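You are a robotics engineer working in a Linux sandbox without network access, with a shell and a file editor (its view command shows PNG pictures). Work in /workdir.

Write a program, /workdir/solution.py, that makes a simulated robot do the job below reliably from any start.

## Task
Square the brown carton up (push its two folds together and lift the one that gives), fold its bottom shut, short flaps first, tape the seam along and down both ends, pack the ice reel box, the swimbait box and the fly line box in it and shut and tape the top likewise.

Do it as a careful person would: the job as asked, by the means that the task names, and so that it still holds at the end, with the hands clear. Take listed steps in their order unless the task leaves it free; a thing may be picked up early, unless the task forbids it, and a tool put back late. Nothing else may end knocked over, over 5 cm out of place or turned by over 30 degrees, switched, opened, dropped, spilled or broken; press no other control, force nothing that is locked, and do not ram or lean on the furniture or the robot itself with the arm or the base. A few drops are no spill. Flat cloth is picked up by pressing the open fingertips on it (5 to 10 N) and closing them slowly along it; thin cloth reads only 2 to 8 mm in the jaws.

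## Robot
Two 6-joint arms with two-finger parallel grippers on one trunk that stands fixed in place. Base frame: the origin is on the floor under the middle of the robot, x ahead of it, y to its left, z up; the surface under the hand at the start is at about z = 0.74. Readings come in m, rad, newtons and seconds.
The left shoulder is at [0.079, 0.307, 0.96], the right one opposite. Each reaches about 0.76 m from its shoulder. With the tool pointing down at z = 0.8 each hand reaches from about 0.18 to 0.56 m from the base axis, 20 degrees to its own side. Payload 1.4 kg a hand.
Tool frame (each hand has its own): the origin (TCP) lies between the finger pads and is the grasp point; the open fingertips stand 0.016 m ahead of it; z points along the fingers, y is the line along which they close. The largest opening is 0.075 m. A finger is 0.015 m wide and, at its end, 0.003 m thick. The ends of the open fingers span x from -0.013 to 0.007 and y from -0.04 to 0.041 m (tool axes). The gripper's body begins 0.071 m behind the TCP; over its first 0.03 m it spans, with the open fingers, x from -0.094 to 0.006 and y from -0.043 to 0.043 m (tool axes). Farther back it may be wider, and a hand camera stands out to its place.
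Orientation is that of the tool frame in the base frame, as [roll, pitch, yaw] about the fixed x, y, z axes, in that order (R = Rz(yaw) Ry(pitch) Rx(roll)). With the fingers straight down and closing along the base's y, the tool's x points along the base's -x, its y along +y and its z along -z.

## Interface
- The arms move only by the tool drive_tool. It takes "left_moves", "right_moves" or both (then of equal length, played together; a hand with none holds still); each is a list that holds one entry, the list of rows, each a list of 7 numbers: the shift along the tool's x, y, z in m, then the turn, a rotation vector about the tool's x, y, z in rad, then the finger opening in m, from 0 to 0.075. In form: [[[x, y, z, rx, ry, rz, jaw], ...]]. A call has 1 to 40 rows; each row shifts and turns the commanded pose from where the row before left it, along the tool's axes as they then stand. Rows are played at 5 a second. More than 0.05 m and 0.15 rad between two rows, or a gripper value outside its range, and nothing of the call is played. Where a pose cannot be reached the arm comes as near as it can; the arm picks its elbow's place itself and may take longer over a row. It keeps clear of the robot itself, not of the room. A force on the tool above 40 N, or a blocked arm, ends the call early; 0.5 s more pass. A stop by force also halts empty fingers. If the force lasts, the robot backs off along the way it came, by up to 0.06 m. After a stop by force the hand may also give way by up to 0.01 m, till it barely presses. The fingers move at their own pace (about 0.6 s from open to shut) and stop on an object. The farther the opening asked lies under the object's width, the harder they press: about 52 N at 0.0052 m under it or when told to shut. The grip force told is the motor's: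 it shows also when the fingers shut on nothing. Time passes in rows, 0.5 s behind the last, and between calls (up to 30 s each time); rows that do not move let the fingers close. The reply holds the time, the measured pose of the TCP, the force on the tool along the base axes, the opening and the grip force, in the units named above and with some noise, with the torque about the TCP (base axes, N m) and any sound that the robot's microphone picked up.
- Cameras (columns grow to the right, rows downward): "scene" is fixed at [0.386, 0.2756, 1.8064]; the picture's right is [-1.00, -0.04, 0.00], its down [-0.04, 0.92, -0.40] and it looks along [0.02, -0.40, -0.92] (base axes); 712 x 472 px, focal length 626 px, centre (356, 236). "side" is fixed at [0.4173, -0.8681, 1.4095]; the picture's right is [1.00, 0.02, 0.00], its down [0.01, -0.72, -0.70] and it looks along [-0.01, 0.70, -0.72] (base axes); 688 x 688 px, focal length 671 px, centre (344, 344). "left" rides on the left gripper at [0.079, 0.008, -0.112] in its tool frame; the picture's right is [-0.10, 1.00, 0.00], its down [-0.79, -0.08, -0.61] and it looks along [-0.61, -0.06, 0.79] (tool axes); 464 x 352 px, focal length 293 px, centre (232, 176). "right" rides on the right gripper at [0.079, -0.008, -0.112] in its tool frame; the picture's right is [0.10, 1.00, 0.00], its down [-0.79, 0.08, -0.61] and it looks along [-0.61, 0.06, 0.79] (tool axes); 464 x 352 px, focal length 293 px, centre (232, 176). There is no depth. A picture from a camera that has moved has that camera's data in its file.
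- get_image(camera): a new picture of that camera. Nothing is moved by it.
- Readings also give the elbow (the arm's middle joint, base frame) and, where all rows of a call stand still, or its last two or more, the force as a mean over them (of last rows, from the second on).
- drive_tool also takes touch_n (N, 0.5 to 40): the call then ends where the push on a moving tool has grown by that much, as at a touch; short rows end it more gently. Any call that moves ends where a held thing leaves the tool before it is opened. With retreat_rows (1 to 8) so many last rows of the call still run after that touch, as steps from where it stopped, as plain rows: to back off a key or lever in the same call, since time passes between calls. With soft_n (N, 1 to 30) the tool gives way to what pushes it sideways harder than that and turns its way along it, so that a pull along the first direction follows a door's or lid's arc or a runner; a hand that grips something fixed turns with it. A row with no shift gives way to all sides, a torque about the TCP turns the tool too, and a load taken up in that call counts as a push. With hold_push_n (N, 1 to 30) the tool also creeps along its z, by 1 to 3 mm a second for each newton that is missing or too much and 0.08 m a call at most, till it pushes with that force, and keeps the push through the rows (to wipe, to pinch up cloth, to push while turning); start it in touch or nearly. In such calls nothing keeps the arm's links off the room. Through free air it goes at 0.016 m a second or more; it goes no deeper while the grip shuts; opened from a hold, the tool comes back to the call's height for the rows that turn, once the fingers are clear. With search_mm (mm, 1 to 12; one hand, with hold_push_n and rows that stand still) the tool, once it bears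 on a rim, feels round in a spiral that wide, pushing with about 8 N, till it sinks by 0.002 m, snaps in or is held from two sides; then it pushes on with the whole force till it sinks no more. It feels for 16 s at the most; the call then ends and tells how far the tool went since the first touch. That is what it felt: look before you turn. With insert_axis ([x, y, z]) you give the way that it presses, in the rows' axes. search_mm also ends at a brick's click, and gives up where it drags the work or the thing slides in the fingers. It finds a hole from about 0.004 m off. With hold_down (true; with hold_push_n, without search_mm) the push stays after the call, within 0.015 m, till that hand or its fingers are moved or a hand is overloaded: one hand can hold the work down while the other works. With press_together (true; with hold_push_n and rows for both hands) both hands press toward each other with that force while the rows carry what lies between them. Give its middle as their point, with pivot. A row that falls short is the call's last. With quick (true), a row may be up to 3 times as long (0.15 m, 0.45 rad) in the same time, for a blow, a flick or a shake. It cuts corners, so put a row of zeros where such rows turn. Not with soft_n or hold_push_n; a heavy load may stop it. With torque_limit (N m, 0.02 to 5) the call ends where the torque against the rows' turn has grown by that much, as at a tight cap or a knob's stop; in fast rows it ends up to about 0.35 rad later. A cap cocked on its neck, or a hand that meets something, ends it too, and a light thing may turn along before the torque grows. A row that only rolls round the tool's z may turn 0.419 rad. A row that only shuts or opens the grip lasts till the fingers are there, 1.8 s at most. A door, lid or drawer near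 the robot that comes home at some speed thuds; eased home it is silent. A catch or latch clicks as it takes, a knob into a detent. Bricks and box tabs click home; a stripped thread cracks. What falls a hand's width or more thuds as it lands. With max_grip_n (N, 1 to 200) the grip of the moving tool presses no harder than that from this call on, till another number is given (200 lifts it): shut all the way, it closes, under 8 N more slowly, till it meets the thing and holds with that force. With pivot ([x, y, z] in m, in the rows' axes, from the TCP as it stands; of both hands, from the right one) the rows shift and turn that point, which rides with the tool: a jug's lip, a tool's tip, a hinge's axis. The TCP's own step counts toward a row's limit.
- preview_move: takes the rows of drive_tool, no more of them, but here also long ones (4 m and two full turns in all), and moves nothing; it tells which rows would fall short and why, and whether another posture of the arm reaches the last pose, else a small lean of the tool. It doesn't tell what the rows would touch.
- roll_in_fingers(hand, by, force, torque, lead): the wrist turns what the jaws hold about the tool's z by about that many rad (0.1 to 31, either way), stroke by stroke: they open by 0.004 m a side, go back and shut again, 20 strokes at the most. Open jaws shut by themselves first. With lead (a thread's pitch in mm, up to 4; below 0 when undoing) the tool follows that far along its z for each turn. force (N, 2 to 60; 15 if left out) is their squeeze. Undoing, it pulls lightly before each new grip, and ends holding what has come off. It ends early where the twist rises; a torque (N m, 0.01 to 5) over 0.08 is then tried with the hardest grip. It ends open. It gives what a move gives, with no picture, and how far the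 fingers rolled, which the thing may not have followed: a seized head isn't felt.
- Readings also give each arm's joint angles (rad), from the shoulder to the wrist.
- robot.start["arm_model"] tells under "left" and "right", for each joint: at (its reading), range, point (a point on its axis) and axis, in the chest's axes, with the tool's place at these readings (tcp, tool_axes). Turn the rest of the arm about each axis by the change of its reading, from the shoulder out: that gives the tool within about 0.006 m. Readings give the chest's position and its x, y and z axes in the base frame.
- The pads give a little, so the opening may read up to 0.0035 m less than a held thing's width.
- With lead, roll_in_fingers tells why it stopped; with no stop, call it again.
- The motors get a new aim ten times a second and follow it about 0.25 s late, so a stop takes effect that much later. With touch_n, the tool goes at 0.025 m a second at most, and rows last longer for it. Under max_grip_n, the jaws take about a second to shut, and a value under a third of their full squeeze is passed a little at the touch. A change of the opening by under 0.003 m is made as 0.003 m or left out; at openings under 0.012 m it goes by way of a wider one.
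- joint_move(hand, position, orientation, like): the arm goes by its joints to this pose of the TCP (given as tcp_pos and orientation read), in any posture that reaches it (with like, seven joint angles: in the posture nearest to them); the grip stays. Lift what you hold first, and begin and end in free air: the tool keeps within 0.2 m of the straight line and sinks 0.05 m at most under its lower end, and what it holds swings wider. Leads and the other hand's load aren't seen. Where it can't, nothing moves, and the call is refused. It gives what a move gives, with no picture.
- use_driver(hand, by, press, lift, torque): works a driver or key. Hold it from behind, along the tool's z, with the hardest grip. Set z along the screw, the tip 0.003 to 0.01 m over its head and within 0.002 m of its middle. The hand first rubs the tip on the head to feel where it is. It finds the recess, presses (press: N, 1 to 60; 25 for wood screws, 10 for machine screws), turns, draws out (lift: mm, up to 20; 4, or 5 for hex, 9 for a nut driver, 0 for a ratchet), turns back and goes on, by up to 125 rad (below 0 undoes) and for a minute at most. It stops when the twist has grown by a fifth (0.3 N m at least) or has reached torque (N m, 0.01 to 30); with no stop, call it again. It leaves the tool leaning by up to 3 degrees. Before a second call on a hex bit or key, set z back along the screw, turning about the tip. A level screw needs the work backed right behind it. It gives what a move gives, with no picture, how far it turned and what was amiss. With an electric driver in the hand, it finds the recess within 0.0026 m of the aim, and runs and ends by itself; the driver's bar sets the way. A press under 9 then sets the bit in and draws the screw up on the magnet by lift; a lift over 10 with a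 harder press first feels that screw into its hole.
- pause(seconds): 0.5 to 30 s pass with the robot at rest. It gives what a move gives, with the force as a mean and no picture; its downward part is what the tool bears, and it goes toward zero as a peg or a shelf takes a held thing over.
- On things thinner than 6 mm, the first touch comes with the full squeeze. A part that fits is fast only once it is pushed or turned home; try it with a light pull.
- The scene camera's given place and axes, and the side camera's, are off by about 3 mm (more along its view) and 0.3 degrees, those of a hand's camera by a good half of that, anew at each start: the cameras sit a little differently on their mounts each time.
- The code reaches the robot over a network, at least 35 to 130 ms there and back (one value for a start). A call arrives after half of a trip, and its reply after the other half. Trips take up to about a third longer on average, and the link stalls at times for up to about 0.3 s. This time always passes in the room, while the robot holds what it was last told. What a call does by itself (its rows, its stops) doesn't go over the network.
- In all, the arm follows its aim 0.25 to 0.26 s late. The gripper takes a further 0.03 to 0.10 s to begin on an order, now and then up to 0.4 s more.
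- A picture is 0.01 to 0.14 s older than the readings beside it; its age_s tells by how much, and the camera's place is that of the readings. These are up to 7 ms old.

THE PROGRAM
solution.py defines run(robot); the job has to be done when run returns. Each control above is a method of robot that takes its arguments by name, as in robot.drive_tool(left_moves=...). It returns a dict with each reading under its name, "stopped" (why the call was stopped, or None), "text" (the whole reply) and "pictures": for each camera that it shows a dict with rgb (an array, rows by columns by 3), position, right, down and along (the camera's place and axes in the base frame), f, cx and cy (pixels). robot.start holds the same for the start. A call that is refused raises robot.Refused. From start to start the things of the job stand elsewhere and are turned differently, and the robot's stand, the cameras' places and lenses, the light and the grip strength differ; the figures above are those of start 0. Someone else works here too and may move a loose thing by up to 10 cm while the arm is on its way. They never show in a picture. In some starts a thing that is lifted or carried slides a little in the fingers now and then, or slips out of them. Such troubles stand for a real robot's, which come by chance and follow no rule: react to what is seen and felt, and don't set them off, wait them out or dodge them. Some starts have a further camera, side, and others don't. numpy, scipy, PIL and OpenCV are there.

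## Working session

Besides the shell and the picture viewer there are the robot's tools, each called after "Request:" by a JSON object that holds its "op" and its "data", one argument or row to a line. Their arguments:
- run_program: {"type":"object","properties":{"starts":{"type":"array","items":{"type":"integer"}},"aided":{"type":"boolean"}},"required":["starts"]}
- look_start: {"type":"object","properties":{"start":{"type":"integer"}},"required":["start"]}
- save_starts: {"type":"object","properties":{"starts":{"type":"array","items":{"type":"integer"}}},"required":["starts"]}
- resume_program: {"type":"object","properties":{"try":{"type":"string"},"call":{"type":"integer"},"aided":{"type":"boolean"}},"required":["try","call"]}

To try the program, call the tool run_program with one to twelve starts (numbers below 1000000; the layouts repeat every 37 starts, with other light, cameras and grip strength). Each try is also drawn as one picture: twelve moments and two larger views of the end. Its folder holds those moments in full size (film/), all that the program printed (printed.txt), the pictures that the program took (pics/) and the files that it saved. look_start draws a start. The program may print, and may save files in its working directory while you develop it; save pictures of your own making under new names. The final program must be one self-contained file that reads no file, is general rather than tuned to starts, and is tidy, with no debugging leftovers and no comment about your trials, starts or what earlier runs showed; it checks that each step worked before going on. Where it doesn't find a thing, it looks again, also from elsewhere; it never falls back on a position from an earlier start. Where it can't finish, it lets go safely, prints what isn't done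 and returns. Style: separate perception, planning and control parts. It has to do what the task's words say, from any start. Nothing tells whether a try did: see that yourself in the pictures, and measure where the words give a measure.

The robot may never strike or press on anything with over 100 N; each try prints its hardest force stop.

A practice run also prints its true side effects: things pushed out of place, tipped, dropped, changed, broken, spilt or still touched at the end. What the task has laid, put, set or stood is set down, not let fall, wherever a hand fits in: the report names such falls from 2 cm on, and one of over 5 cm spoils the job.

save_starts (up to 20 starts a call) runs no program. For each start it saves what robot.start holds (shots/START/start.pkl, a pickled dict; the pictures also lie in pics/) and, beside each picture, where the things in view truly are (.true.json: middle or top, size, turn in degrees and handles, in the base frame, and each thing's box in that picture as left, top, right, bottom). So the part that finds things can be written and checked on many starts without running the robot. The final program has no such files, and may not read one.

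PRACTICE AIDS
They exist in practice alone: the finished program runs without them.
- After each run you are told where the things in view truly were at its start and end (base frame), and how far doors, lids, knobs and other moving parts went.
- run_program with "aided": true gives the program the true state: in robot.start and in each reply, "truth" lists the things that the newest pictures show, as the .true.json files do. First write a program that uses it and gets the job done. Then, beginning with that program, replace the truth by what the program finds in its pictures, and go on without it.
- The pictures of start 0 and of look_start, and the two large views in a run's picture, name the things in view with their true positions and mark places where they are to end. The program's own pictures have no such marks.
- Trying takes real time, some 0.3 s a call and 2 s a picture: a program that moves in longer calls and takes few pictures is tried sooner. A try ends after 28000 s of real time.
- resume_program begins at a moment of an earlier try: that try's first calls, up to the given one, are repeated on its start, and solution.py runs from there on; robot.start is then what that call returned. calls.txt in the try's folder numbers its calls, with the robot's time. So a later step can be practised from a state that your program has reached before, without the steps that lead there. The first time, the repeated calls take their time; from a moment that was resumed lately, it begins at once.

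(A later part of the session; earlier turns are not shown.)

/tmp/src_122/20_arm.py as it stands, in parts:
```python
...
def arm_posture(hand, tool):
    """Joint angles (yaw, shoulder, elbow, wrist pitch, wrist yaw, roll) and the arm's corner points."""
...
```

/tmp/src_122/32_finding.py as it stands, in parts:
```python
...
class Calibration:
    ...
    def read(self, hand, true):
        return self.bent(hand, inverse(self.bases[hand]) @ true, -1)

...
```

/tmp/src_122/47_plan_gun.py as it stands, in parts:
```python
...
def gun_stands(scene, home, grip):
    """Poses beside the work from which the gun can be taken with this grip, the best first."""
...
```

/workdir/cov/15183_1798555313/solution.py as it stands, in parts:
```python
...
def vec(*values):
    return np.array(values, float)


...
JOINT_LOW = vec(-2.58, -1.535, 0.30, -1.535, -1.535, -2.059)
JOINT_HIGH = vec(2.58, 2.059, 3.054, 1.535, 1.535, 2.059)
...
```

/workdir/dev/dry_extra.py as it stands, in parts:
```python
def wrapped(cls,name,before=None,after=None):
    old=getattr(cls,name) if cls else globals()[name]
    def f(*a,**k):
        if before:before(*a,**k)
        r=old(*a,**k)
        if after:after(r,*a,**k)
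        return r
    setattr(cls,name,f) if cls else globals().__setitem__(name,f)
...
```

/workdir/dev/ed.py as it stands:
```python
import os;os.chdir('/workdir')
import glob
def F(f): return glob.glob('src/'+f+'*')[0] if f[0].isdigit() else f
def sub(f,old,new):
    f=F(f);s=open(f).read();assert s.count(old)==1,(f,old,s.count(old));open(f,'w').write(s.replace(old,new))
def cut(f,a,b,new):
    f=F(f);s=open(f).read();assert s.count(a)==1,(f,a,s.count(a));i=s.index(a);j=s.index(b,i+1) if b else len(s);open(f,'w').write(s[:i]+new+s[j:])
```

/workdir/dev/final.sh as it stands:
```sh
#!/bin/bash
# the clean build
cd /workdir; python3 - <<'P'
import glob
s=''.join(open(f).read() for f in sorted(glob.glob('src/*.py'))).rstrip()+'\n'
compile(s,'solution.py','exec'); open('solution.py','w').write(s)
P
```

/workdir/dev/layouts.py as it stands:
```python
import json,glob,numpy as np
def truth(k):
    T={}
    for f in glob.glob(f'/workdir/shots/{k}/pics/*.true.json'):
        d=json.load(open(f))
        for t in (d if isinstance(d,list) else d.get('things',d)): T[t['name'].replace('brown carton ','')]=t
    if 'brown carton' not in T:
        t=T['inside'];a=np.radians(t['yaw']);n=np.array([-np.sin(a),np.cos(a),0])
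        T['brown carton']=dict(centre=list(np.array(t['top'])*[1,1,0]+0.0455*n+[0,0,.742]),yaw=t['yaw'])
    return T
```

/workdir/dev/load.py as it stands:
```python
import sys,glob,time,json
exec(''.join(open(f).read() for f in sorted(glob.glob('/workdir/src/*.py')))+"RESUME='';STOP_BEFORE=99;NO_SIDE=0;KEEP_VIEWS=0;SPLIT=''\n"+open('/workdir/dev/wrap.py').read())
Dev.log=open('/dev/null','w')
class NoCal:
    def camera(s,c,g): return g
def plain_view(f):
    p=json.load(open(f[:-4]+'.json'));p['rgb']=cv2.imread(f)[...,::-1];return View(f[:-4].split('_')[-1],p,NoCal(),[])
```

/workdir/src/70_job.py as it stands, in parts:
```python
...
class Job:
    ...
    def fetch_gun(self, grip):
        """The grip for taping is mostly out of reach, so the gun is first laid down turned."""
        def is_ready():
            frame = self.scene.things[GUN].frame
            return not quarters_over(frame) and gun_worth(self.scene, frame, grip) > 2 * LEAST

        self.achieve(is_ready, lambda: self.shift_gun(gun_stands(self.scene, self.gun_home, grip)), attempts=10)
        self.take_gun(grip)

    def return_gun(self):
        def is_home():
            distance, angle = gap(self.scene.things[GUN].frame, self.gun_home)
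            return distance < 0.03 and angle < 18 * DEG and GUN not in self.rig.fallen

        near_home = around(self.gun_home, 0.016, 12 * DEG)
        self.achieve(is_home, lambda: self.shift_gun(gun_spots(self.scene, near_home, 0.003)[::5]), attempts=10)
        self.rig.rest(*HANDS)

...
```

```bash
cd /workdir && cp clean_125.py solution.py; grep -n "e\[" runs/120_start361/log.txt | grep travel | awk '{print}' | grep -E " [5-9]\.[0-9]d" | cut -c1-200; grep -n "PRINT" runs/120_start361/log.txt | head; cat dev/dryrun.py | head -60; cat dev/dry.py | head -40; cat src/49*
```

```text
327:[311 548s] approach:2893>travel | r[ 0.547 -0.538  0.827] e[ 25. -14.   8.] 6.7d F[-2.  0. -0.] g55 
255:PRINT trying again: the tape gun has slipped out of the fingers
777:PRINT end call 780 t=1310 real=1506 w88? b 90? 90? 90? 90? t 90? 90? 90? 90 @0.468,-0.126,0.792 y-42 t90
"""dryrun.py K.. : plan the whole job with perfect perception and a perfect robot"""
import sys,glob,time,pickle,traceback,io,os
sys.path[:0]=['/workdir/dev']
from fake import Fake
from layouts import truth
src=''.join(open(f).read() for f in sorted(glob.glob('/workdir/src/*.py')));open('/tmp/dry_src_'+str(os.getpid())+'.py','w').write(src)
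exec(compile(src,'/tmp/dry_src_'+str(os.getpid())+'.py','exec'))
np.set_printoptions(precision=3,suppress=True,linewidth=200)
import warnings;warnings.showwarning=lambda m,*a,**k:print("WARN",m,[f"{f.name}:{f.lineno}" for f in traceback.extract_stack()[-7:-2]]);warnings.simplefilter("always",RuntimeWarning)
LEAF=pickle.load(open('/workdir/dev/leaf.pkl','rb'));LAY=pickle.load(open('/workdir/dev/lay.pkl','rb')) if os.path.exists('/workdir/dev/lay.pkl') else {}
TAB=pickle.load(open("/workdir/dev/table.pkl","rb"))
def xyy(f): return f"({f[0,3]:.3f},{f[1,3]:.3f},{heading(f[:3,0])/DEG:.0f})"
def survey(self):
    s=self.scene;T=truth(K);x,y,a=LEAF[K];s.put(at(leaflet(),upright(vec(x,y,TABLE),a)));c=T['brown carton']
    near,gun=LAY.get(K,(.25,(.44,-.5)))
    s.table=TAB[K];ys=np.arange(0,.8,.005);left=ys[s.inland(np.column_stack([ys*0+.45,ys]))>0].max()
    s.table=np.array([[-1,0,near],[0,1,-left],[1,0,-1.],[0,-1,-.8]])
    s.put(Carton(frame=lying(upright(vec(*c['centre'][:2],TABLE),c['yaw']*DEG),FLAT)))
    for n in ITEMS: s.put(at(item(n),upright(vec(*T[n]['centre']),T[n]['yaw']*DEG)))
    s.put(at(tape_gun(),upright(vec(*gun,.769),10*DEG)));self.rig.rest(*HANDS)
Lookout.survey=survey;Lookout.locate=lambda s,name,views,*a:s.scene.things[name];Lookout.glance=lambda *a:True;Lookout.inspect_flaps=lambda s,h,f=(),a=0:s.scene.put(s.scene.carton.folded(f,a));Rig.view=lambda *a:None;Lookout.check_boxes=lambda *a,**k:None
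Rig.gap=lambda s,h: s.fake_gap[h] if s.openings[h]==0 and h in s.fake_gap else s.openings[h]
Rig.fake_gap={}
exec(open('/workdir/dev/dry_extra.py').read())
import atexit
COVER=set();_mon=sys.monitoring
def _line(code,n):
    if code.co_filename.startswith('/tmp/dry_src_'): COVER.add(n)
    return _mon.DISABLE
_mon.use_tool_id(3,'cover');_mon.register_callback(3,_mon.events.LINE,_line);_mon.set_events(3,_mon.events.LINE)
def _save():
    d=f'/workdir/cov/{os.getpid()}_{int(time.time())}';os.makedirs(d);open(d+'/solution.py','w').write(src);open(d+'/cover.txt','w').write(' '.join(map(str,COVER)))
atexit.register(_save)
for K in map(int,sys.argv[1:]) if len(sys.argv)>1 else range(37):
    robot=Fake(K);job=Job(robot);o=f'{K:2}';t=time.time();notes=[]
    for i,(name,step) in enumerate(job.steps()):
        try: step()
        except Exception as e:
            o+=f' FAIL {name}: {e}'
            if not isinstance(e,Mishap):traceback.print_exc()
            break
    print(o,*notes,f"| {robot.r['clock']:.0f}s {robot.n} calls, cpu {time.time()-t:.0f}s",flush=True)
"""dry run of an experiment up to its first drive call, from the newest saved lab state of a run"""
import sys,pickle,glob;sys.path.insert(0,'/workdir')
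import solution as S,numpy as np
d=pickle.load(open(glob.glob(f'/workdir/runs/{sys.argv[1]}*/lab.pkl')[0],'rb'));keys=list(d)
k=keys[int(sys.argv[2])] if len(sys.argv)>2 else keys[-1];print('state',k[0],len(keys))
def init(s,robot):
    s.robot=robot;s.cmd,s.jaw,s.T,s.mem=pickle.loads(d[k]);s.fresh=[];s.r={'clock':0,'text':'','stopped':None,**{h+n:v for h in S.HANDS for n,v in(('_contact_force',[0,0,0]),('_finger_gap',0),('_gripper_force',0),('_moment',[0,0,0]))}}
def go(s,left=None,right=None,lj=None,rj=None,tag=None,**kw):
    for h,p,j in(('left',left,lj),('right',right,rj)):
        if j is not None:s.jaw[h]=j
        if p is None:continue
        p=np.array(p if isinstance(p,list) else [p]);m=S.reach_margin(h,p).min();s.cmd[h]=p[-1]
        if m<0.12:print('  margin',tag,h,round(m,2),S.arm_posture(h,p[S.reach_margin(h,p).argmin()])[0])
    sp=S.spacing(*[S.arm_balls(h,s.cmd[h],s.jaw[h]) for h in S.HANDS])
    if sp<0.04:print('  spacing',tag,round(sp,3))
    return s.r
S.Lab.__init__=init;S.Lab.go=go;S.Lab.img=lambda *a:None;S.Lab.state=lambda s:None;S.Lab.at=lambda s,h:s.cmd[h];S.Lab.take=lambda *a:None;S.Lab.show=lambda *a:None;S.Lab.save=lambda *a:None
class R:
    def __getattr__(s,n): return lambda **k:{}
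S.run(R())
# ----------------------------------------------------------------------------------------------
# Planning: the places on the table at which both arms can do each part of the work
# ----------------------------------------------------------------------------------------------

SQUARING_PLACE = upright(vec(0.41, -0.06, TABLE), -105 * DEG)
LYING_PLACE = upright(vec(0.425, -0.11, TABLE), -113 * DEG)
TAPING_PLACE = upright(vec(0.425, -0.19, TABLE), -45 * DEG)
ROLLING_PLACE = upright(vec(0.425, -0.09, TABLE), -95 * DEG)
PACKING_PLACE = upright(vec(0.335, 0.075, TABLE), -44 * DEG)
WORK_AREA = Block(pose((0.36, -0.18, TABLE)), (0.44, 0.66, 0.2))


def around(place, shift, turn):
    """Places near one, the nearest first."""
    steps = np.linspace(-1, 1, 9)
    x, y, yaw = grid(shift * steps, shift * steps, turn * steps[::2])
    order = np.argsort(np.hypot(x, y) + 0.15 * np.abs(yaw), kind="stable")
    return shifted(place @ upright(vec(0, 0, 0), yaw), np.column_stack([x, y, 0 * x]))[order]


def free_places(scene, carton, places, attitude=np.eye(3), room=0.025, overhang=0.015):
    """The carton's poses at those places where it has the table under it and keeps clear of other things."""
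    frames = carton.resting(places @ pose(axes=attitude))
    rim = apply(frames, at(carton, pose()).hull().rim(0, 0.03))
    rooms = clearance(with_radii(rim, np.zeros(rim.shape[1])), scene.blocks(CARTON) + TRUNK)
    free = rooms > np.clip(rooms.max() - 0.003, 0, room)
    support = scene.inland(rim).min(axis=1) + overhang
    return some(frames[free & (support > min(0, support[free].max(initial=-0.03) - 0.01))], "for the carton")


def either_way(frames):
    """Each pose and its half turn about the vertical."""
    return np.array([frame @ upright(vec(0, 0, 0), turn) for frame in frames for turn in (0, np.pi)])


def around_right(place, shift, turn, rate):
    """Places near one; the nearer to the robot they are, the more they are turned for the right arm's sake."""
    places = around(place, shift, turn)
    return places @ upright(vec(0, 0, 0), -rate * np.maximum(place[0, 3] - places[:, 0, 3], 0))


def taping_places(scene):
    return free_places(scene.without(*ITEMS), Carton(0), around_right(TAPING_PLACE, 0.06, 10 * DEG, 4))


def gun_is_in_the_way(scene):
    return gap(taping_places(scene)[0], taping_places(scene.without(GUN))[0])[0] > 0.01


def packing_places(scene):
    return free_places(scene, Carton(0, lower=[SHUT] * 4), around(PACKING_PLACE, 0.08, 20 * DEG), room=0.012,
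                       overhang=0.064)


def needed_room(scene, squaring_place):
    """The blocks of air that the carton and the hands will take up."""
    blocks = [WORK_AREA, Block(packing_places(scene.without(*ITEMS))[0], (0.26, 0.19, 0.3))]
    if scene.carton.is_flat():
        sweep = between(scene.carton.place() @ FLAT_MIDDLE, squaring_place @ FLAT_MIDDLE, np.linspace(0, 1, 6))
        blocks += [Block(frame, np.add(FLAT_SIZE, 0.04)) for frame in sweep]
    return blocks


def intrusion(box, blocks):
    return -min(block.distance(apply(box.frame, box.solids[0].rim(0, 0.02))).min() for block in blocks)


def is_handy(scene, name):
    """Whether the left hand can well take a box with the open carton at its packing place, or a little nearer."""
    place = packing_places(scene.without(*ITEMS))[0]
    nearer = 0.02 * unit((scene.things[name].frame - place)[:3, 3] * (1, 1, 0))
    later = scene.having(Carton(0, lower=[SHUT] * 4, frame=shifted(place, nearer)))
    return np.any(picks(later, name, "left")[1] > 3 * LEAST)


def handy_spots(scene, name, keep_free):
    """Poses for a box outside some blocks, at which it will be handy for packing."""
    box = scene.things[name]
    spots = (spot for spot in parking_spots(scene, name, keep_free, 360)[::5]
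             if is_handy(scene.having(at(box, spot)), name))
    return list(itertools.islice(spots, 16))


def plan_clearing(scene, name, keep_free):
    """The box that keeps another from being drawn nearer, and the hand, the grip and the goal that set it aside."""
    box, others = scene.things[name], [other for other in ITEMS if other in scene.things and other != name]
    goal = plan_hook(scene.without(*others), name)[1]
    way = [Block(frame, 2 * box.solids[0].half + 0.06) for frame in between(box.frame, goal, np.linspace(0, 1, 4))]
    other = max(some(others, f"to draw the {name} to"), key=lambda other: intrusion(scene.things[other], way))
    return other, *plan_transfer(scene, other, handy_spots(scene, other, keep_free + way))


def best_place(scene, places, planner):
    """Of the carton's present pose and some places spread widely, the one that suits a piece of work best."""
    frames = [scene.carton.frame, *scene.carton.resting(places[::len(places) // 20 + 1])]
    worths = vec(*[planned_worth(planner, scene.having(at(scene.carton, frame))) for frame in frames])
    return frames[np.argmax(np.minimum(worths, 0.16) - 0.3 * gap(np.array(frames), frames[0])[0])]


def rolling_places(scene):
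    """Poses for a carton that stands on its open end, from which it can be rolled onto its side."""
    return free_places(scene, scene.carton, around(ROLLING_PLACE, 0.04, 8 * DEG), rot(np.pi * X), room=0.012)


def lying_places(scene):
    """Poses for a lying carton, with the end at work toward the robot, at which the right hand can take a flap."""
    places = around_right(LYING_PLACE, 0.072, 4 * DEG, 2.5)
    return free_places(scene, scene.carton, places, rot(SHUT * X), room=0.008, overhang=0.06)


def plan_lay_down(scene):
    return plan_squeeze(scene, lying_places(scene)[:30:5])


def plan_stand_up(scene, places):
    """The pinch that stands a lying carton on its far end, at the first of these places if it can."""
    goals = either_way(np.concatenate([places[:1], places[3:20:8], places[40::40]]))
    return plan_pinch(scene, [scene.carton.resting(goal) for goal in goals], swinging_ways)


def squaring_worths(scene, places):
    """How good these places are for squaring the carton: in reach, on the table and clear of the other things."""
    room, support = flat_room(scene, places)
    return np.min([Squaring(places, FLAT).worth(scene.blocks(CARTON)), 20 * room, 10 * support + 0.1], axis=0)


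def stand_up_worth(scene, place):
    return planned_worth(plan_stand_up, scene.having(Carton(0, frame=lying(place, SHUT))), taping_places(scene))


def plan_squaring_place(scene):
    """Where to square the carton, so that it is also handy for standing it up; and the worth of that place."""
    places = around(SQUARING_PLACE, 0.06, 8 * DEG)
    score = squaring_worths(scene, places)
    distance, angle = gap(places, SQUARING_PLACE)
    plans = []
    for index in np.argsort(distance + 0.15 * angle - np.minimum(score, 0.22))[:12]:
        plans.append((places[index], min(score[index], stand_up_worth(scene, places[index]) + 0.02)))
        if plans[-1][1] > 0.2:
            break
    return max(plans, key=lambda plan: plan[1])
```

```bash
cd /workdir && nproc && cat dev/dry_extra.py && rm -rf /tmp/src_127 && cp -r src /tmp/src_127 && grep -n "JOINT_LOW" src/*
```

```text
2
def wrapped(cls,name,before=None,after=None):
    old=getattr(cls,name) if cls else globals()[name]
    def f(*a,**k):
        if before:before(*a,**k)
        r=old(*a,**k)
        if after:after(r,*a,**k)
        return r
    setattr(cls,name,f) if cls else globals().__setitem__(name,f)
def top(*names): return sys._getframe(3).f_code.co_name in names
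def inspect_flaps(s,h,f=(),a=0):
    if a is not None: s.scene.put(s.scene.carton.folded(f,a))
    frame = s.scene.carton.rightward().frame
    points = apply(frame, np.column_stack(grid((-0.11, 0, 0.11), (-0.07, 0.07), [LID])))
    for eye in (h,OTHER[h]):
        if eye not in s.rig.held: s.look(eye, points, facing=unit(Z - 0.7 * SIDE[eye] * frame[:3, 0]), distance=0.27)
Lookout.inspect_flaps=inspect_flaps
Lookout.read_flaps=lambda s,v,f,*a:SHUT
Lookout.sees_inside=lambda *a:True
Lookout.inspect_load=lambda s,h,**k:s.rig.held[h][1]
Lookout.inspect_tape=lambda s:True
Lookout.views=lambda s,*a:[]
class Heard(list):
    def clear(s): s[:]=['rip']
wrapped(Rig,'__init__',None,lambda r,s,*a:setattr(s,'heard',Heard()))
wrapped(Job,'take',lambda s,name,hand,grip:Rig.fake_gap.update({hand:width_in(s.scene.things[name],grip)-.002}))
wrapped(Rig,'release',None,lambda r,s,hand:None)
wrapped(Rig,'set_fingers',None,lambda r,s,hand,o,*a,**k:o>0.01 and Rig.fake_gap.pop(hand,0))
wrapped(Job,'transfer',lambda s,name,goals:notes.append('T'+name[0]))
wrapped(Job,'clasp',lambda s,c,*a:Rig.fake_gap.update({c.hand:.003}),lambda r,s,c,*a:Rig.fake_gap.pop(c.hand,0))
wrapped(None,'plan_fold',None,lambda r,*a,**k:top('plan_at') and notes.append(f"f{100*r[0]:.0f}"))
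wrapped(None,'best_place',None,lambda r,*a:notes.append('BEST'+xyy(r)))
wrapped(None,'plan_taping',None,lambda r,*a:top('plan_at') and notes.append(f"t{100*r[0]:.0f}"))
wrapped(Job,'pull',lambda s,name:notes.append('pull'))
wrapped(Job,'slide',lambda s,g:notes.append('S'))
wrapped(Job,'square',lambda s:notes.append('sq'))
wrapped(Job,'pinch_carry',lambda s,h,*a:notes.append('p'+h[0]))
def print(*a,**k):
    if a and a[0]=='trying again:': notes.append(f'[{a[1]}]'.replace('the arms find no way to','no'))
    else: __builtins__.print(*a,**k)
wrapped(Job,'take_gun',lambda s,grip:(Rig.fake_gap.update({'right':.022}),notes.append('G')))
wrapped(None,'plan_packing',None,lambda r,*a,**k:top("put_in","plan_at") and notes.append(f"P{r[1][0]}{100*r[0]:.0f}"))
wrapped(None,'plan_squeeze',None,lambda r,*a:sys._getframe(4).f_code.co_name=='plan_at' and notes.append(f'r{100*r[0]:.0f}'))
wrapped(Job,'tape',lambda s:notes.append('tape'))
src/20_arm.py:9:JOINT_LOW = vec(-2.58, -1.535, 0.30, -1.535, -1.535, -2.059)
src/20_arm.py:45:    return np.minimum(joints - JOINT_LOW, JOINT_HIGH - joints).min(axis=-1)
src/25_clearance.py:100:    low, high = JOINT_LOW + offsets, JOINT_HIGH + offsets
src/42_plan_looks.py:9:    joints = random.uniform(JOINT_LOW + 0.2, JOINT_HIGH - 0.2, (200000, 6))
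```

```bash
cd /workdir && cat >> dev/dry_extra.py <<'E'
if os.environ.get('ELBOW'): JOINT_LOW[2]=float(os.environ['ELBOW'])
def _elbow(s,paths,*a,**k):
    f=sys._getframe(2)
    while f.f_code.co_name in ('f','follow','play','travel','lower','rest','make_way','look','approach'): f=f.f_back
    for h,p in paths.items():
        e=arm_posture(h,np.array(p))[0][...,2].min()
        if e<0.8: notes.append(f'<{f.f_code.co_name}:{h[0]}{e:.2f}>')
wrapped(Rig,'follow',_elbow)
E
export OMP_NUM_THREADS=1 OPENBLAS_NUM_THREADS=1; (timeout 280 python3 dev/dryrun.py 0 1 2 3 4 5 7 19 > /tmp/d0.txt 2>&1 &  ELBOW=0.6 timeout 280 python3 dev/dryrun.py 0 1 2 3 4 5 7 19 > /tmp/d1.txt 2>&1; wait); cat /tmp/d0.txt; echo; cat /tmp/d1.txt
```

```text
Traceback (most recent call last):
  File "/workdir/dev/dryrun.py", line 24, in <module>
    exec(open('/workdir/dev/dry_extra.py').read())
    ~~~~^^^^^^^^^^^^^^^^^^^^^^^^^^^^^^^^^^^^^^^^^^
  File "<string>", line 33, in <module>
  File "<string>", line 2, in wrapped
AttributeError: type object 'Job' has no attribute 'pull'

Traceback (most recent call last):
  File "/workdir/dev/dryrun.py", line 24, in <module>
    exec(open('/workdir/dev/dry_extra.py').read())
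    ~~~~^^^^^^^^^^^^^^^^^^^^^^^^^^^^^^^^^^^^^^^^^^
  File "<string>", line 33, in <module>
  File "<string>", line 2, in wrapped
AttributeError: type object 'Job' has no attribute 'pull'
```

```bash
cd /workdir && sed -n 120,235p src/62*; cat dev/fake.py
```

```text
        return fit.share >= FAIR

    def locate(self, name, views, *other_shapes):
        """Correct a thing's pose by these views, or find it anew if it is not there."""
        if not self.glance(name, views, *other_shapes):
            self.find_anew(name, views, *other_shapes)
        return self.scene.things[name]

    def find_anew(self, name, views, *other_shapes):
        thing = self.scene.things[name]
        self.scene.put(nearest_twin(self.search([thing, *other_shapes], resting_attitudes(thing), views), thing.frame))

    def look_at(self, name, hands=None):
        """Views of a thing from these hands, or else from the free one on its side, and from the fixed cameras."""
        thing = self.scene.things[name]
        points = apply(thing.frame, thing.corners())
        hands = hands or [max(set(HANDS) - set(self.rig.held), key=lambda hand: SIDE[hand] * points[:, 1].mean())]
        return [self.look(hand, points) for hand in hands] + self.views()

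    def inspect(self, name, hands=None, *other_shapes):
        """Locate a thing with a hand's camera brought to look at it."""
        expected = self.scene.things[name]
        self.glance(name, self.views(), *other_shapes)
        with self.scene.wary_of(expected):
            views = self.look_at(name, hands)
        return self.locate(name, views, expected, *other_shapes)

    def inspect_anew(self, name):
        """Find out where and how a thing rests that has tumbled to about where it is thought to be."""
        self.find_anew(name, self.look_at(name))

    def inspect_load(self, hand, from_aside=False):
        """Find out how a thing sits in a hand's fingers; from aside, the other hand's camera sees how it is tilted."""
        rig, (name, _), other = self.rig, self.rig.held[hand], OTHER[hand]
        thing, tool, aside = self.scene.things[name], rig.at(hand), []
        if from_aside:
            aside = [self.look(other, apply(thing.frame, thing.solids[0].corners()), distance=0.28,
                               facing=tool[:3, 1] * np.sign(tool[:3, 1] @ (ARM_BASE[other] - tool[:3, 3])))]
            aside[0].doubt = 0.02
        views, hiding = self.views(hand), self.scene.hiding(name)
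        fit = refined(aside + views, thing, hiding, NARROWING, tool)
        if max(fit.share, refined(views, fit.thing, hiding, NARROWING[-1:], tool).share) < LIKELY:
            raise Mishap(f"the {name} has shifted in the fingers")
        self.scene.put(fit.thing)
        rig.held[hand] = name, inverse(fit.thing.frame) @ tool
        return rig.held[hand][1]

    def look_on_flaps(self, first):
        """Views of the standing carton's upper end from both hands, one after the other, and from the fixed cameras."""
        frame = self.scene.carton.rightward().frame
        points = apply(frame, np.column_stack(grid((-0.11, 0, 0.11), (-0.07, 0.07), [LID])))
        return [self.look(hand, points, facing=unit(Z - 0.7 * SIDE[hand] * frame[:3, 0]), distance=0.27)
                for hand in (first, OTHER[first]) if hand not in self.rig.held] + self.views()

    def inspect_flaps(self, hand, flaps=(), angle=0):
        """Locate the standing carton and read its upper flaps, of which this hand may have folded some to an angle."""
        scene, before = self.scene, self.scene.carton.upper
        self.glance(CARTON, self.views(hand), scene.carton.folded(flaps, angle))
        scene.put(scene.carton.changed(upper=before))
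        views = self.look_on_flaps(hand)
        carton = self.locate(CARTON, views, scene.carton.folded(flaps, angle))
        open_to_view = SHORTS + LONGS if carton.upper[list(LONGS)].max() < 20 * DEG else LONGS
        self.read_flaps(views, flaps, [index for index in open_to_view if index not in flaps])

    def read_flaps(self, views, flaps, untouched=()):
        """Read the angles of some upper flaps, and check those of untouched ones."""
        carton, hiding = self.scene.carton, self.scene.hiding(CARTON)
        for index in (*flaps, *untouched):
            carton = with_flap_read(views, carton, index, hiding, 7.0 if index in untouched else 2.0)
        self.scene.put(refined(views, carton, hiding, NARROWING[2:]).thing)

    def sees_shut(self, views):
        """Whether both long flaps, which have been pressed shut, are so in these views."""
        self.scene.put(self.scene.carton.folded(range(4), SHUT))
        self.read_flaps(views, (), LONGS)
        return self.scene.carton.upper[list(LONGS)].min() > STAYS_SHUT

    def relocate_carton(self, views, closely):
        """Find the carton after a move that was cut short; one that lies may have opened or fallen flat."""
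        carton = self.scene.carton
        unfolded = not carton.stands() and max(*carton.upper, *carton.lower) < 20 * DEG
        carton = self.locate(CARTON, views, *(opening_stages(carton.place()) if unfolded else ()))
        if closely and carton.stands():
            self.inspect_flaps("right")
        elif closely:
            self.inspect(CARTON)

    def sees_inside(self, hand, name):
        """Whether a box shows within the open carton, from where the hand is or else from right above."""
        carton, (colour, _) = self.scene.carton, ITEMS[name]
        if not carton.stands() or carton.lower.min() < 80 * DEG:
            return False
        points = apply(carton.frame, np.column_stack(grid(np.arange(-9, 10) / 100, np.arange(-6, 7) / 100, [0])))

        def shows(view):
            view.chroma -= TINT_IN_CARTON
            coloured = sample(view.like(colour), view.project(points)) > 0.5
            return np.sum(view.clear_to(points, carton.blocks()) & coloured) > 8

        return shows(self.rig.view(hand)) or any(
            shows(self.look(hand, points[::7], facing=unit(Z + 0.3 * carton.frame[:3, :3] @ side))) for side in SIDES)

    def inspect_tape(self):
        """Whether the long flaps stay shut, and tape lies along the seam and down both ends."""
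        self.rig.rest(*HANDS)
        carton, views = self.scene.carton, self.views()
        for hand, end in (("right", X), ("left", -X)):
            points = apply(carton.frame, [ON_END * end + LID * Z, ON_END * end - 0.01 * Z, LID * Z])
            views.append(self.look(hand, points, facing=carton.frame[:3, :3] @ unit(end + 0.2 * Z), distance=0.26))
        self.locate(CARTON, views)
        if not (self.sees_shut(views) or self.sees_shut(views + self.look_on_flaps("right"))):
            return False
        self.scene.put(self.scene.carton.folded(range(4), SHUT))
        return not np.any(tape_contrasts(views, self.scene.carton) < BARE)


"""fake.py START : run solution.py against a perfect kinematic robot (pictures and truth frozen)"""
import sys,pickle,json,glob,runpy,os,numpy as np
from scipy.spatial.transform import Rotation as Ro
class Fake:
    class Refused(Exception):pass
    def __init__(s,k):
        s.start=pickle.load(open(f'/workdir/shots/{k}/start.pkl','rb'));T={}
        for f in glob.glob(f'/workdir/shots/{k}/pics/*.true.json'):
            for t in json.load(open(f))['things']:T[t['name']]=t
        s.start['truth']=list(T.values());s.r=dict(s.start);s.r.update(text='',stopped=None);s.n=0
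    def get_image(s,camera): return {'pictures':{camera:s.start['pictures'][camera]},'text':'','stopped':None,'truth':s.start['truth']}
    def pause(s,seconds): return dict(s.r)
    def drive_tool(s,**kw):
        s.n+=1
        for h in('left','right'):
            if h+'_moves' not in kw:continue
            p=np.array(s.r[h+'_tcp_pos']);R=Ro.from_euler('xyz',s.r[h+'_orientation']);rows=kw[h+'_moves'][0];assert 1<=len(rows)<=40
            for r in rows:
                assert np.linalg.norm(r[:3])<=.05 and np.linalg.norm(r[3:6])<=.15 and 0<=r[6]<=.075,r
                p=p+R.apply(r[:3]);R=R*Ro.from_rotvec(r[3:6])
            s.r.update({h+'_tcp_pos':list(p),h+'_orientation':list(R.as_euler('xyz')),h+'_finger_gap':r[6]})
        s.r['clock']=round(s.r['clock']+.2*len(rows)+.5,1);return dict(s.r)
if __name__=='__main__':
    os.makedirs('/tmp/fake',exist_ok=True);os.chdir('/tmp/fake');R=Fake(int(sys.argv[1]));runpy.run_path('/workdir/solution.py')['run'](R);print('calls',R.n,'clock',R.r['clock'])
```

```bash
cd /workdir && python3 - <<'E'
s=open('dev/dry_extra.py').read()
s=s.replace("wrapped(Job,'pull',lambda s,name:notes.append('pull'))","wrapped(Job,'push',lambda s,name,*a:notes.append('push'))\nLookout.sees_shut=lambda s,v:True\nLookout.inspect_anew=lambda s,n:None\nLookout.look_over_boxes=lambda s:[]\nRig.borne=lambda s,h:1")
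open('dev/dry_extra.py','w').write(s)
E
export OMP_NUM_THREADS=1 OPENBLAS_NUM_THREADS=1; (timeout 240 python3 dev/dryrun.py 0 1 2 3 4 5 7 19 > /tmp/d0.txt 2>&1 &  ELBOW=0.6 timeout 240 python3 dev/dryrun.py 0 1 2 3 4 5 7 19 > /tmp/d1.txt 2>&1; wait); cat /tmp/d0.txt | cut -c1-700| head -30; echo; cat /tmp/d1.txt | cut -c1-700| head -30
```

```text
 0 Ts Tf S sq pr f34 f33 f22 f15 tape t14 G G S r23 pr BEST(0.335,0.075,-44) Ti <take:l0.67> <take:l0.74> <take:l0.75> Pl15 Pl20 Pl13 Pl19 Pl21 Pl21 pl f40 f33 f22 f22 tape t26 G G | 753s 264 calls, cpu 62s
 1 Ts Tf <take:l0.63> <take:l0.69> <take:l0.70> <set_down:l0.73> Ti S sq pr f34 f33 f22 f15 tape t14 G G S r23 pr Pl15 Pl20 Pl13 Pl19 Pl21 Pl21 pl f40 f33 f22 f22 tape t26 G G | 750s 264 calls, cpu 59s
 2 Ti Tf <take:l0.74> Ts S sq pr f34 f37 f22 f15 tape BEST(0.410,-0.190,-48) pr t18 G G S r23 pr Pl15 Pl20 Pl13 Pl19 Pl21 Pl21 pl f40 f39 f22 f22 tape t23 G | 769s 268 calls, cpu 67s

 0 Ts Tf S sq pr f34 f33 f22 f15 tape t14 G G S r23 pr BEST(0.335,0.075,-44) Ti Pl15 Pl16 Pl13 Pl19 Pl21 Pl21 pr f40 f33 f22 f22 tape t26 G G | 747s 267 calls, cpu 62s
 1 Ts Tf push Tf Ti S sq pr f34 f33 f22 f15 tape t14 G G S r23 pr Pl15 Pl20 Pl13 Pl19 Pl21 Pl21 pr f40 f33 f22 f22 tape t26 G G | 756s 270 calls, cpu 60s
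 2 Ti Tf Ts S sq pr f34 f37 f22 f14 tape BEST(0.410,-0.190,-48) pr t18 G G S r23 pr Pl15 Pl20 Pl13 Pl19 Pl21 Pl21 pr f40 f39 f22 f22 tape t23 G | 776s 269 calls, cpu 67s
```

```bash
cd /workdir && python3 - <<'E'
exec(open('dev/ed.py').read())
sub('20',"JOINT_LOW = vec(-2.58, -1.535, 0.30, -1.535, -1.535, -2.059)","# The elbow is kept bent: a nearly straight arm neither follows its aim nor feels forces well.\nJOINT_LOW = vec(-2.58, -1.535, 0.6, -1.535, -1.535, -2.059)")
sub('20',"    return np.minimum(joints - JOINT_LOW, JOINT_HIGH - joints).min(axis=-1)","    return np.minimum((joints - JOINT_LOW) * (1, 1, 2.5, 1, 1, 1), JOINT_HIGH - joints).min(axis=-1)")
sub('70',"gun_stands(self.scene, self.gun_home, grip)), attempts=10)","gun_stands(self.scene, self.gun_home, grip)), attempts=18)")
sub('70',"near_home, 0.003)[::5]), attempts=10)","near_home, 0.003)[::5]), attempts=18)")
E
cat src/42*
export OMP_NUM_THREADS=1 OPENBLAS_NUM_THREADS=1; (timeout 200 python3 dev/dryrun.py 0 7 > /tmp/d0.txt 2>&1 &  timeout 200 python3 dev/dryrun.py 1 19 > /tmp/d1.txt 2>&1; wait); cat /tmp/d0.txt | cut -c1-700| head -30; echo; cat /tmp/d1.txt | cut -c1-700| head -30; cat dev/boxsim.py
```

```text
# ----------------------------------------------------------------------------------------------
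# Planning: where to look from, and where to wait
# ----------------------------------------------------------------------------------------------

@functools.cache
def postures(hand):
    """Many roomy postures of an arm over the table, as joint angles and tool poses."""
    random = np.random.default_rng(0)
    joints = random.uniform(JOINT_LOW + 0.2, JOINT_HIGH - 0.2, (200000, 6))
    joints[:, 0] = SIDE[hand] * random.uniform(-1.3, 0.7, len(joints))
    tools = arm_forward(hand, joints)[0]
    x, _, z = tools[:, :3, 3].T
    keep = (x > 0.2) & (z > 0.8) & (z < 1.15) & (tools[:, 2, 2] < 0.2)
    keep &= np.abs(arm_posture(hand, tools)[0] - joints).max(axis=-1) < 0.01
    joints, tools = joints[keep], tools[keep]
    keep = own_room(arm_balls(hand, tools, OPEN)) > 0.04
    return joints[keep], tools[keep]


def stride(first, second):
    """How far apart two postures are, by the joint that takes longest."""
    return np.abs((first - second) * (1, 1, 1, 0.6, 0.5, 0.4)).max(axis=-1)


def plan_look(scene, hand, mount, now, other_arm, points, unlike=(), facing=None, distance=0.33):
    """A tool pose from which the hand's camera sees the points: near to the present one and unlike earlier ones.

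    Where the points lie on a face, facing is its normal.
    """
    joints, tools = postures(hand)
    cameras = tools @ mount
    across, down, depth = np.moveaxis(apply(inverse(cameras), points), -1, 0)
    seen = (depth > 0.14) & (np.abs(across) < 0.7 * depth) & (down > -0.54 * depth) & (down < 0.2 * depth)
    score = seen.mean(axis=1) - 2 * np.abs(depth.mean(axis=1) - distance)
    score -= 0.15 * stride(joints, arm_posture(hand, now)[0])
    if len(unlike):
        earlier = arm_posture(hand, np.array(unlike))[0]
        score += 0.5 * np.minimum(np.linalg.norm(joints[:, None] - earlier, axis=-1).min(axis=1), 1.6)
    if facing is not None:
        score += 1.5 * np.minimum(unit(cameras[:, :3, 3] - points.mean(axis=0)) @ facing, 0.75)
    order = np.argsort(-score)[:1500]
    balls = arm_balls(hand, tools[order], OPEN)
    order = order[(clearance(balls, scene.blocks() + [TABLE_BLOCK]) > 0.04) & (apart(balls, other_arm) > 0.25)][:80]
    if not len(order):
        raise NoWay("the arms find no way to take a look")
    hidden = [np.any([block.hides(eye, points) for block in TRUNK + scene.blocks()
                      if block.distance(points).max() > 0.005], axis=0).mean() for eye in cameras[order, :3, 3]]
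    return tools[order[np.argmax(score[order] - hidden)]]


def plan_rest(hand, eyes):
    """A pose to wait in, drawn back to the side, that hides little of the work from these fixed cameras."""
    yaw, out, height = grid(SIDE[hand] * np.arange(0.2, 1.3, 0.2), vec(0.2, 0.25), vec(0.96, 1.04, 1.12))
    outward = swung(X, Y, yaw)
    tools = pose(ARM_BASE[hand] * (1, 1, 0) + out[:, None] * outward + height[:, None] * Z,
                 tool_axes(swung(-Z, outward, 3 * (height - 0.9)), -outward))
    balls = arm_balls(hand, tools, OPEN)[:, PALM.start:]
    score = np.minimum(reach_margin(hand, tools), 0.3) + 5 * np.minimum(own_room(arm_balls(hand, tools, OPEN)), 0.04)
    points = np.column_stack(grid(np.linspace(0.25, 0.55, 5), np.linspace(-0.35, 0.15, 7), (0.76, 0.9)))
    for eye in eyes:
        rays, toward = unit(points - eye), balls[..., :3] - eye
        misses = np.sqrt(dot(toward, toward)[..., None] - np.maximum(toward @ rays.T, 0) ** 2) - balls[..., 3:]
        score -= (misses.min(axis=1) < 0).mean(axis=1) + (np.linalg.norm(toward, axis=-1).min(axis=1) < 0.2)
    return tools[np.argmax(score - 0.05 * np.abs(np.abs(yaw) - 0.6))]


def plan_withdrawal(scene, hand, tool, opening, other_arm, load=None):
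    """A short straight way out from wherever a hand has stopped."""
    back = -tool[:3, 2]
    home = unit((ARM_BASE[hand] + 0.2 * X - tool[:3, 3]) * (1, 1, 0))
    ways = unit(np.array([back, back + Z, Z + 0.01 * back, Z + home, back + home + Z, back + home, Z - home]))
    ends = shifted(tool, np.vstack([length * ways for length in (0.09, 0.06, 0.03)]))
    blocks = [block for thing in scene.things.values() for block in thing.blocks()] + TRUNK + [TABLE_BLOCK]
    rooms = [np.minimum(clearance(balls, blocks), spacing(balls, other_arm) - 0.03)
             for balls in (arm_balls(hand, shifted(tool, share * (ends[:, :3, 3] - tool[:3, 3])), opening, load)
                           for share in (0.25, 0.5, 1))]
    score = np.minimum(rooms, 0.05).sum(axis=0) + np.minimum(reach_margin(hand, ends) - LEAST, 0)
    return ends[np.argmax(score)]


 0 Ts Tf S sq pr f34 f33 f22 f15 tape t14 G G S r23 pr BEST(0.335,0.075,-44) Ti Pl15 Pl20 Pl13 Pl19 Pl21 Pl21 pl f40 f33 f22 f22 tape t26 G G | 738s 265 calls, cpu 65s
 7 Ti Ts Tf S sq pr f34 f38 f22 f12 tape BEST(0.425,-0.190,-50) pr t17 G G Ti S r23 pr Pl16 Pl19 Pl13 Pl19 Pl21 Pl21 pl f40 f40 f22 f22 tape t20 G | 778s 273 calls, cpu 73s

 1 Ts Tf <take:l0.67> <take:l0.72> <take:l0.72> <set_down:l0.75> Ti S sq pr f34 f33 f22 f15 tape t14 G G S r23 pr Pl15 Pl20 Pl13 Pl19 Pl21 Pl21 pl f40 f33 f22 f22 tape t26 G G | 747s 265 calls, cpu 65s
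19 Ts S sq pr f34 f33 f22 f15 tape t14 G G <take_gun:r0.80> <lay_gun:r0.80> S r23 pr BEST(0.375,0.015,-54) pl Pl13 Pl19 Pl10 Pl19 BEST(0.415,0.095,-64) pl Pl19 <take:l0.74> Pl21 pl f40 f33 f22 f22 tape t26 G G | 764s 269 calls, cpu 65s
"""boxsim.py seed0 n : the logistics of the boxes, planned only, on random arrangements"""
exec(open('/workdir/dev/load.py').read())
import io,contextlib as cl
class Nop:
    def __init__(s,sc): s.sc=sc
    def views(s,*a): return []
    def locate(s,n,*a): return s.sc.things[n]
class Sim(Job):
    def take(s,name,hand,grip): s.held=name,grip
    def set_down(s,hand,goal,leeway=0):
        n,g=s.held; goal=free_spot(s.scene,n,hand,g,goal); s.scene.put(at(s.scene.things[n],goal)); s.acts.append('c'+n[:3])
        if leans(goal):
            b=s.scene.things[n]; z=goal[:3,2]*np.sign(goal[2,2]); ax=cross(z,Z); f=goal.copy(); f[:3,:3]=rot(unit(ax)*np.arcsin(np.linalg.norm(ax)))@goal[:3,:3]
            s.scene.put(at(b,b.resting(shifted(f,-.02*unit(z*(1,1,0)))))); s.acts.append('F')
    def push(s,name,stroke,goal): s.scene.put(at(s.scene.things[name],goal)); s.acts.append('h'+name[:3])
    def recover(s,closely): s.acts.append('!')
    def bring_to(s,places,*a):
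        g=s.scene.carton.resting(places[0])
        if gap(g,s.scene.carton.frame)[0]>.025: s.acts.append('B')
        s.scene.put(at(s.scene.carton,g))
    def put_in(s,name):
        if not lies_flat(s.scene.things[name]): return s.fetch_box(name, leaning_spots(s.scene, name))
        scene=s.scene; level=FLOOR+(max(s.packed.values()) if len(s.packed)==2 else 0)
        planner=functools.partial(plan_packing,name=name,level=level)
        try: s.plan_at(packing_places(scene),planner,0.025,10*DEG)
        except NoWay: return s.fetch_box(name,packing_stands(scene,name,level))
        s.note_packed(name); s.acts.append('P')
STATES=sorted(glob.glob('/workdir/runs/1[01][89]_*/state_2.pkl'))
def sample(seed):
    rng=np.random.default_rng(seed); f=STATES[rng.integers(len(STATES))]
    job,*_=undump(f); job.rig.calibration.take(job.rig.calibration.values); job.__class__=Sim; sc=job.scene
    job.lookout=Nop(sc); job.acts=[]; c=sc.carton.hull().frame[:3,3]
    for n in ITEMS: sc.things.pop(n)
    for n in ITEMS:
        while True:
            b=item(n); b=at(b,b.resting(upright(vec(rng.uniform(.24,.72),c[1]+rng.uniform(.2,.52),0),rng.uniform(0,6.28))@pose(axes=resting_attitudes(b)[rng.choice(3,p=[.55,.35,.1]) if seed>=1000 else 0])))
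            if intrusion(b,sc.blocks())<-.03 and sc.inland(apply(b.frame,b.corners())).min()>.02 and np.linalg.norm(b.frame[:2,3]-(.079,.307))<.69: break
        sc.put(b)
    return job,f
def sim(seed):
    job,f=sample(seed); sc=job.scene; start=[xyy(sc.things[n].frame) for n in ITEMS]; res='ok'; t=time.time(); out=io.StringIO()
    try:
      with cl.redirect_stdout(out):
        job.clear_way(.012); job.acts.append('|')
        sc.put(Carton(0,upper=[SHUT]*4,frame=taping_places(sc)[0])); job.gather_boxes(); job.acts.append('|')
        sc.put(Carton(0,lower=[SHUT]*4,frame=packing_places(sc)[0]))
        for n in PACKING: job.pack(n)
    except Exception as e: res='FAIL '+repr(e)+out.getvalue().split('\n')[-2]
    _print(seed,res,' '.join(job.acts)[:150],*(start if res!='ok' or '!' in job.acts else ()),f'{time.time()-t:.0f}s',flush=True)
if __name__=='__main__':
    for s in range(int(sys.argv[1]),int(sys.argv[1])+int(sys.argv[2])): sim(s)
```

```bash
cd /workdir && bash dev/final.sh && python3 dev/lint.py; cp solution.py clean_131.py; export OMP_NUM_THREADS=1 OPENBLAS_NUM_THREADS=1; nohup nice -n 19 python3 dev/boxsim.py 0 60 > /tmp/box.txt 2>&1 &
```

```text
unused []
local unused sliding_ways {'_hand'}
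3414 lines; >120: 0 >125: 0 max 120
dups []
```

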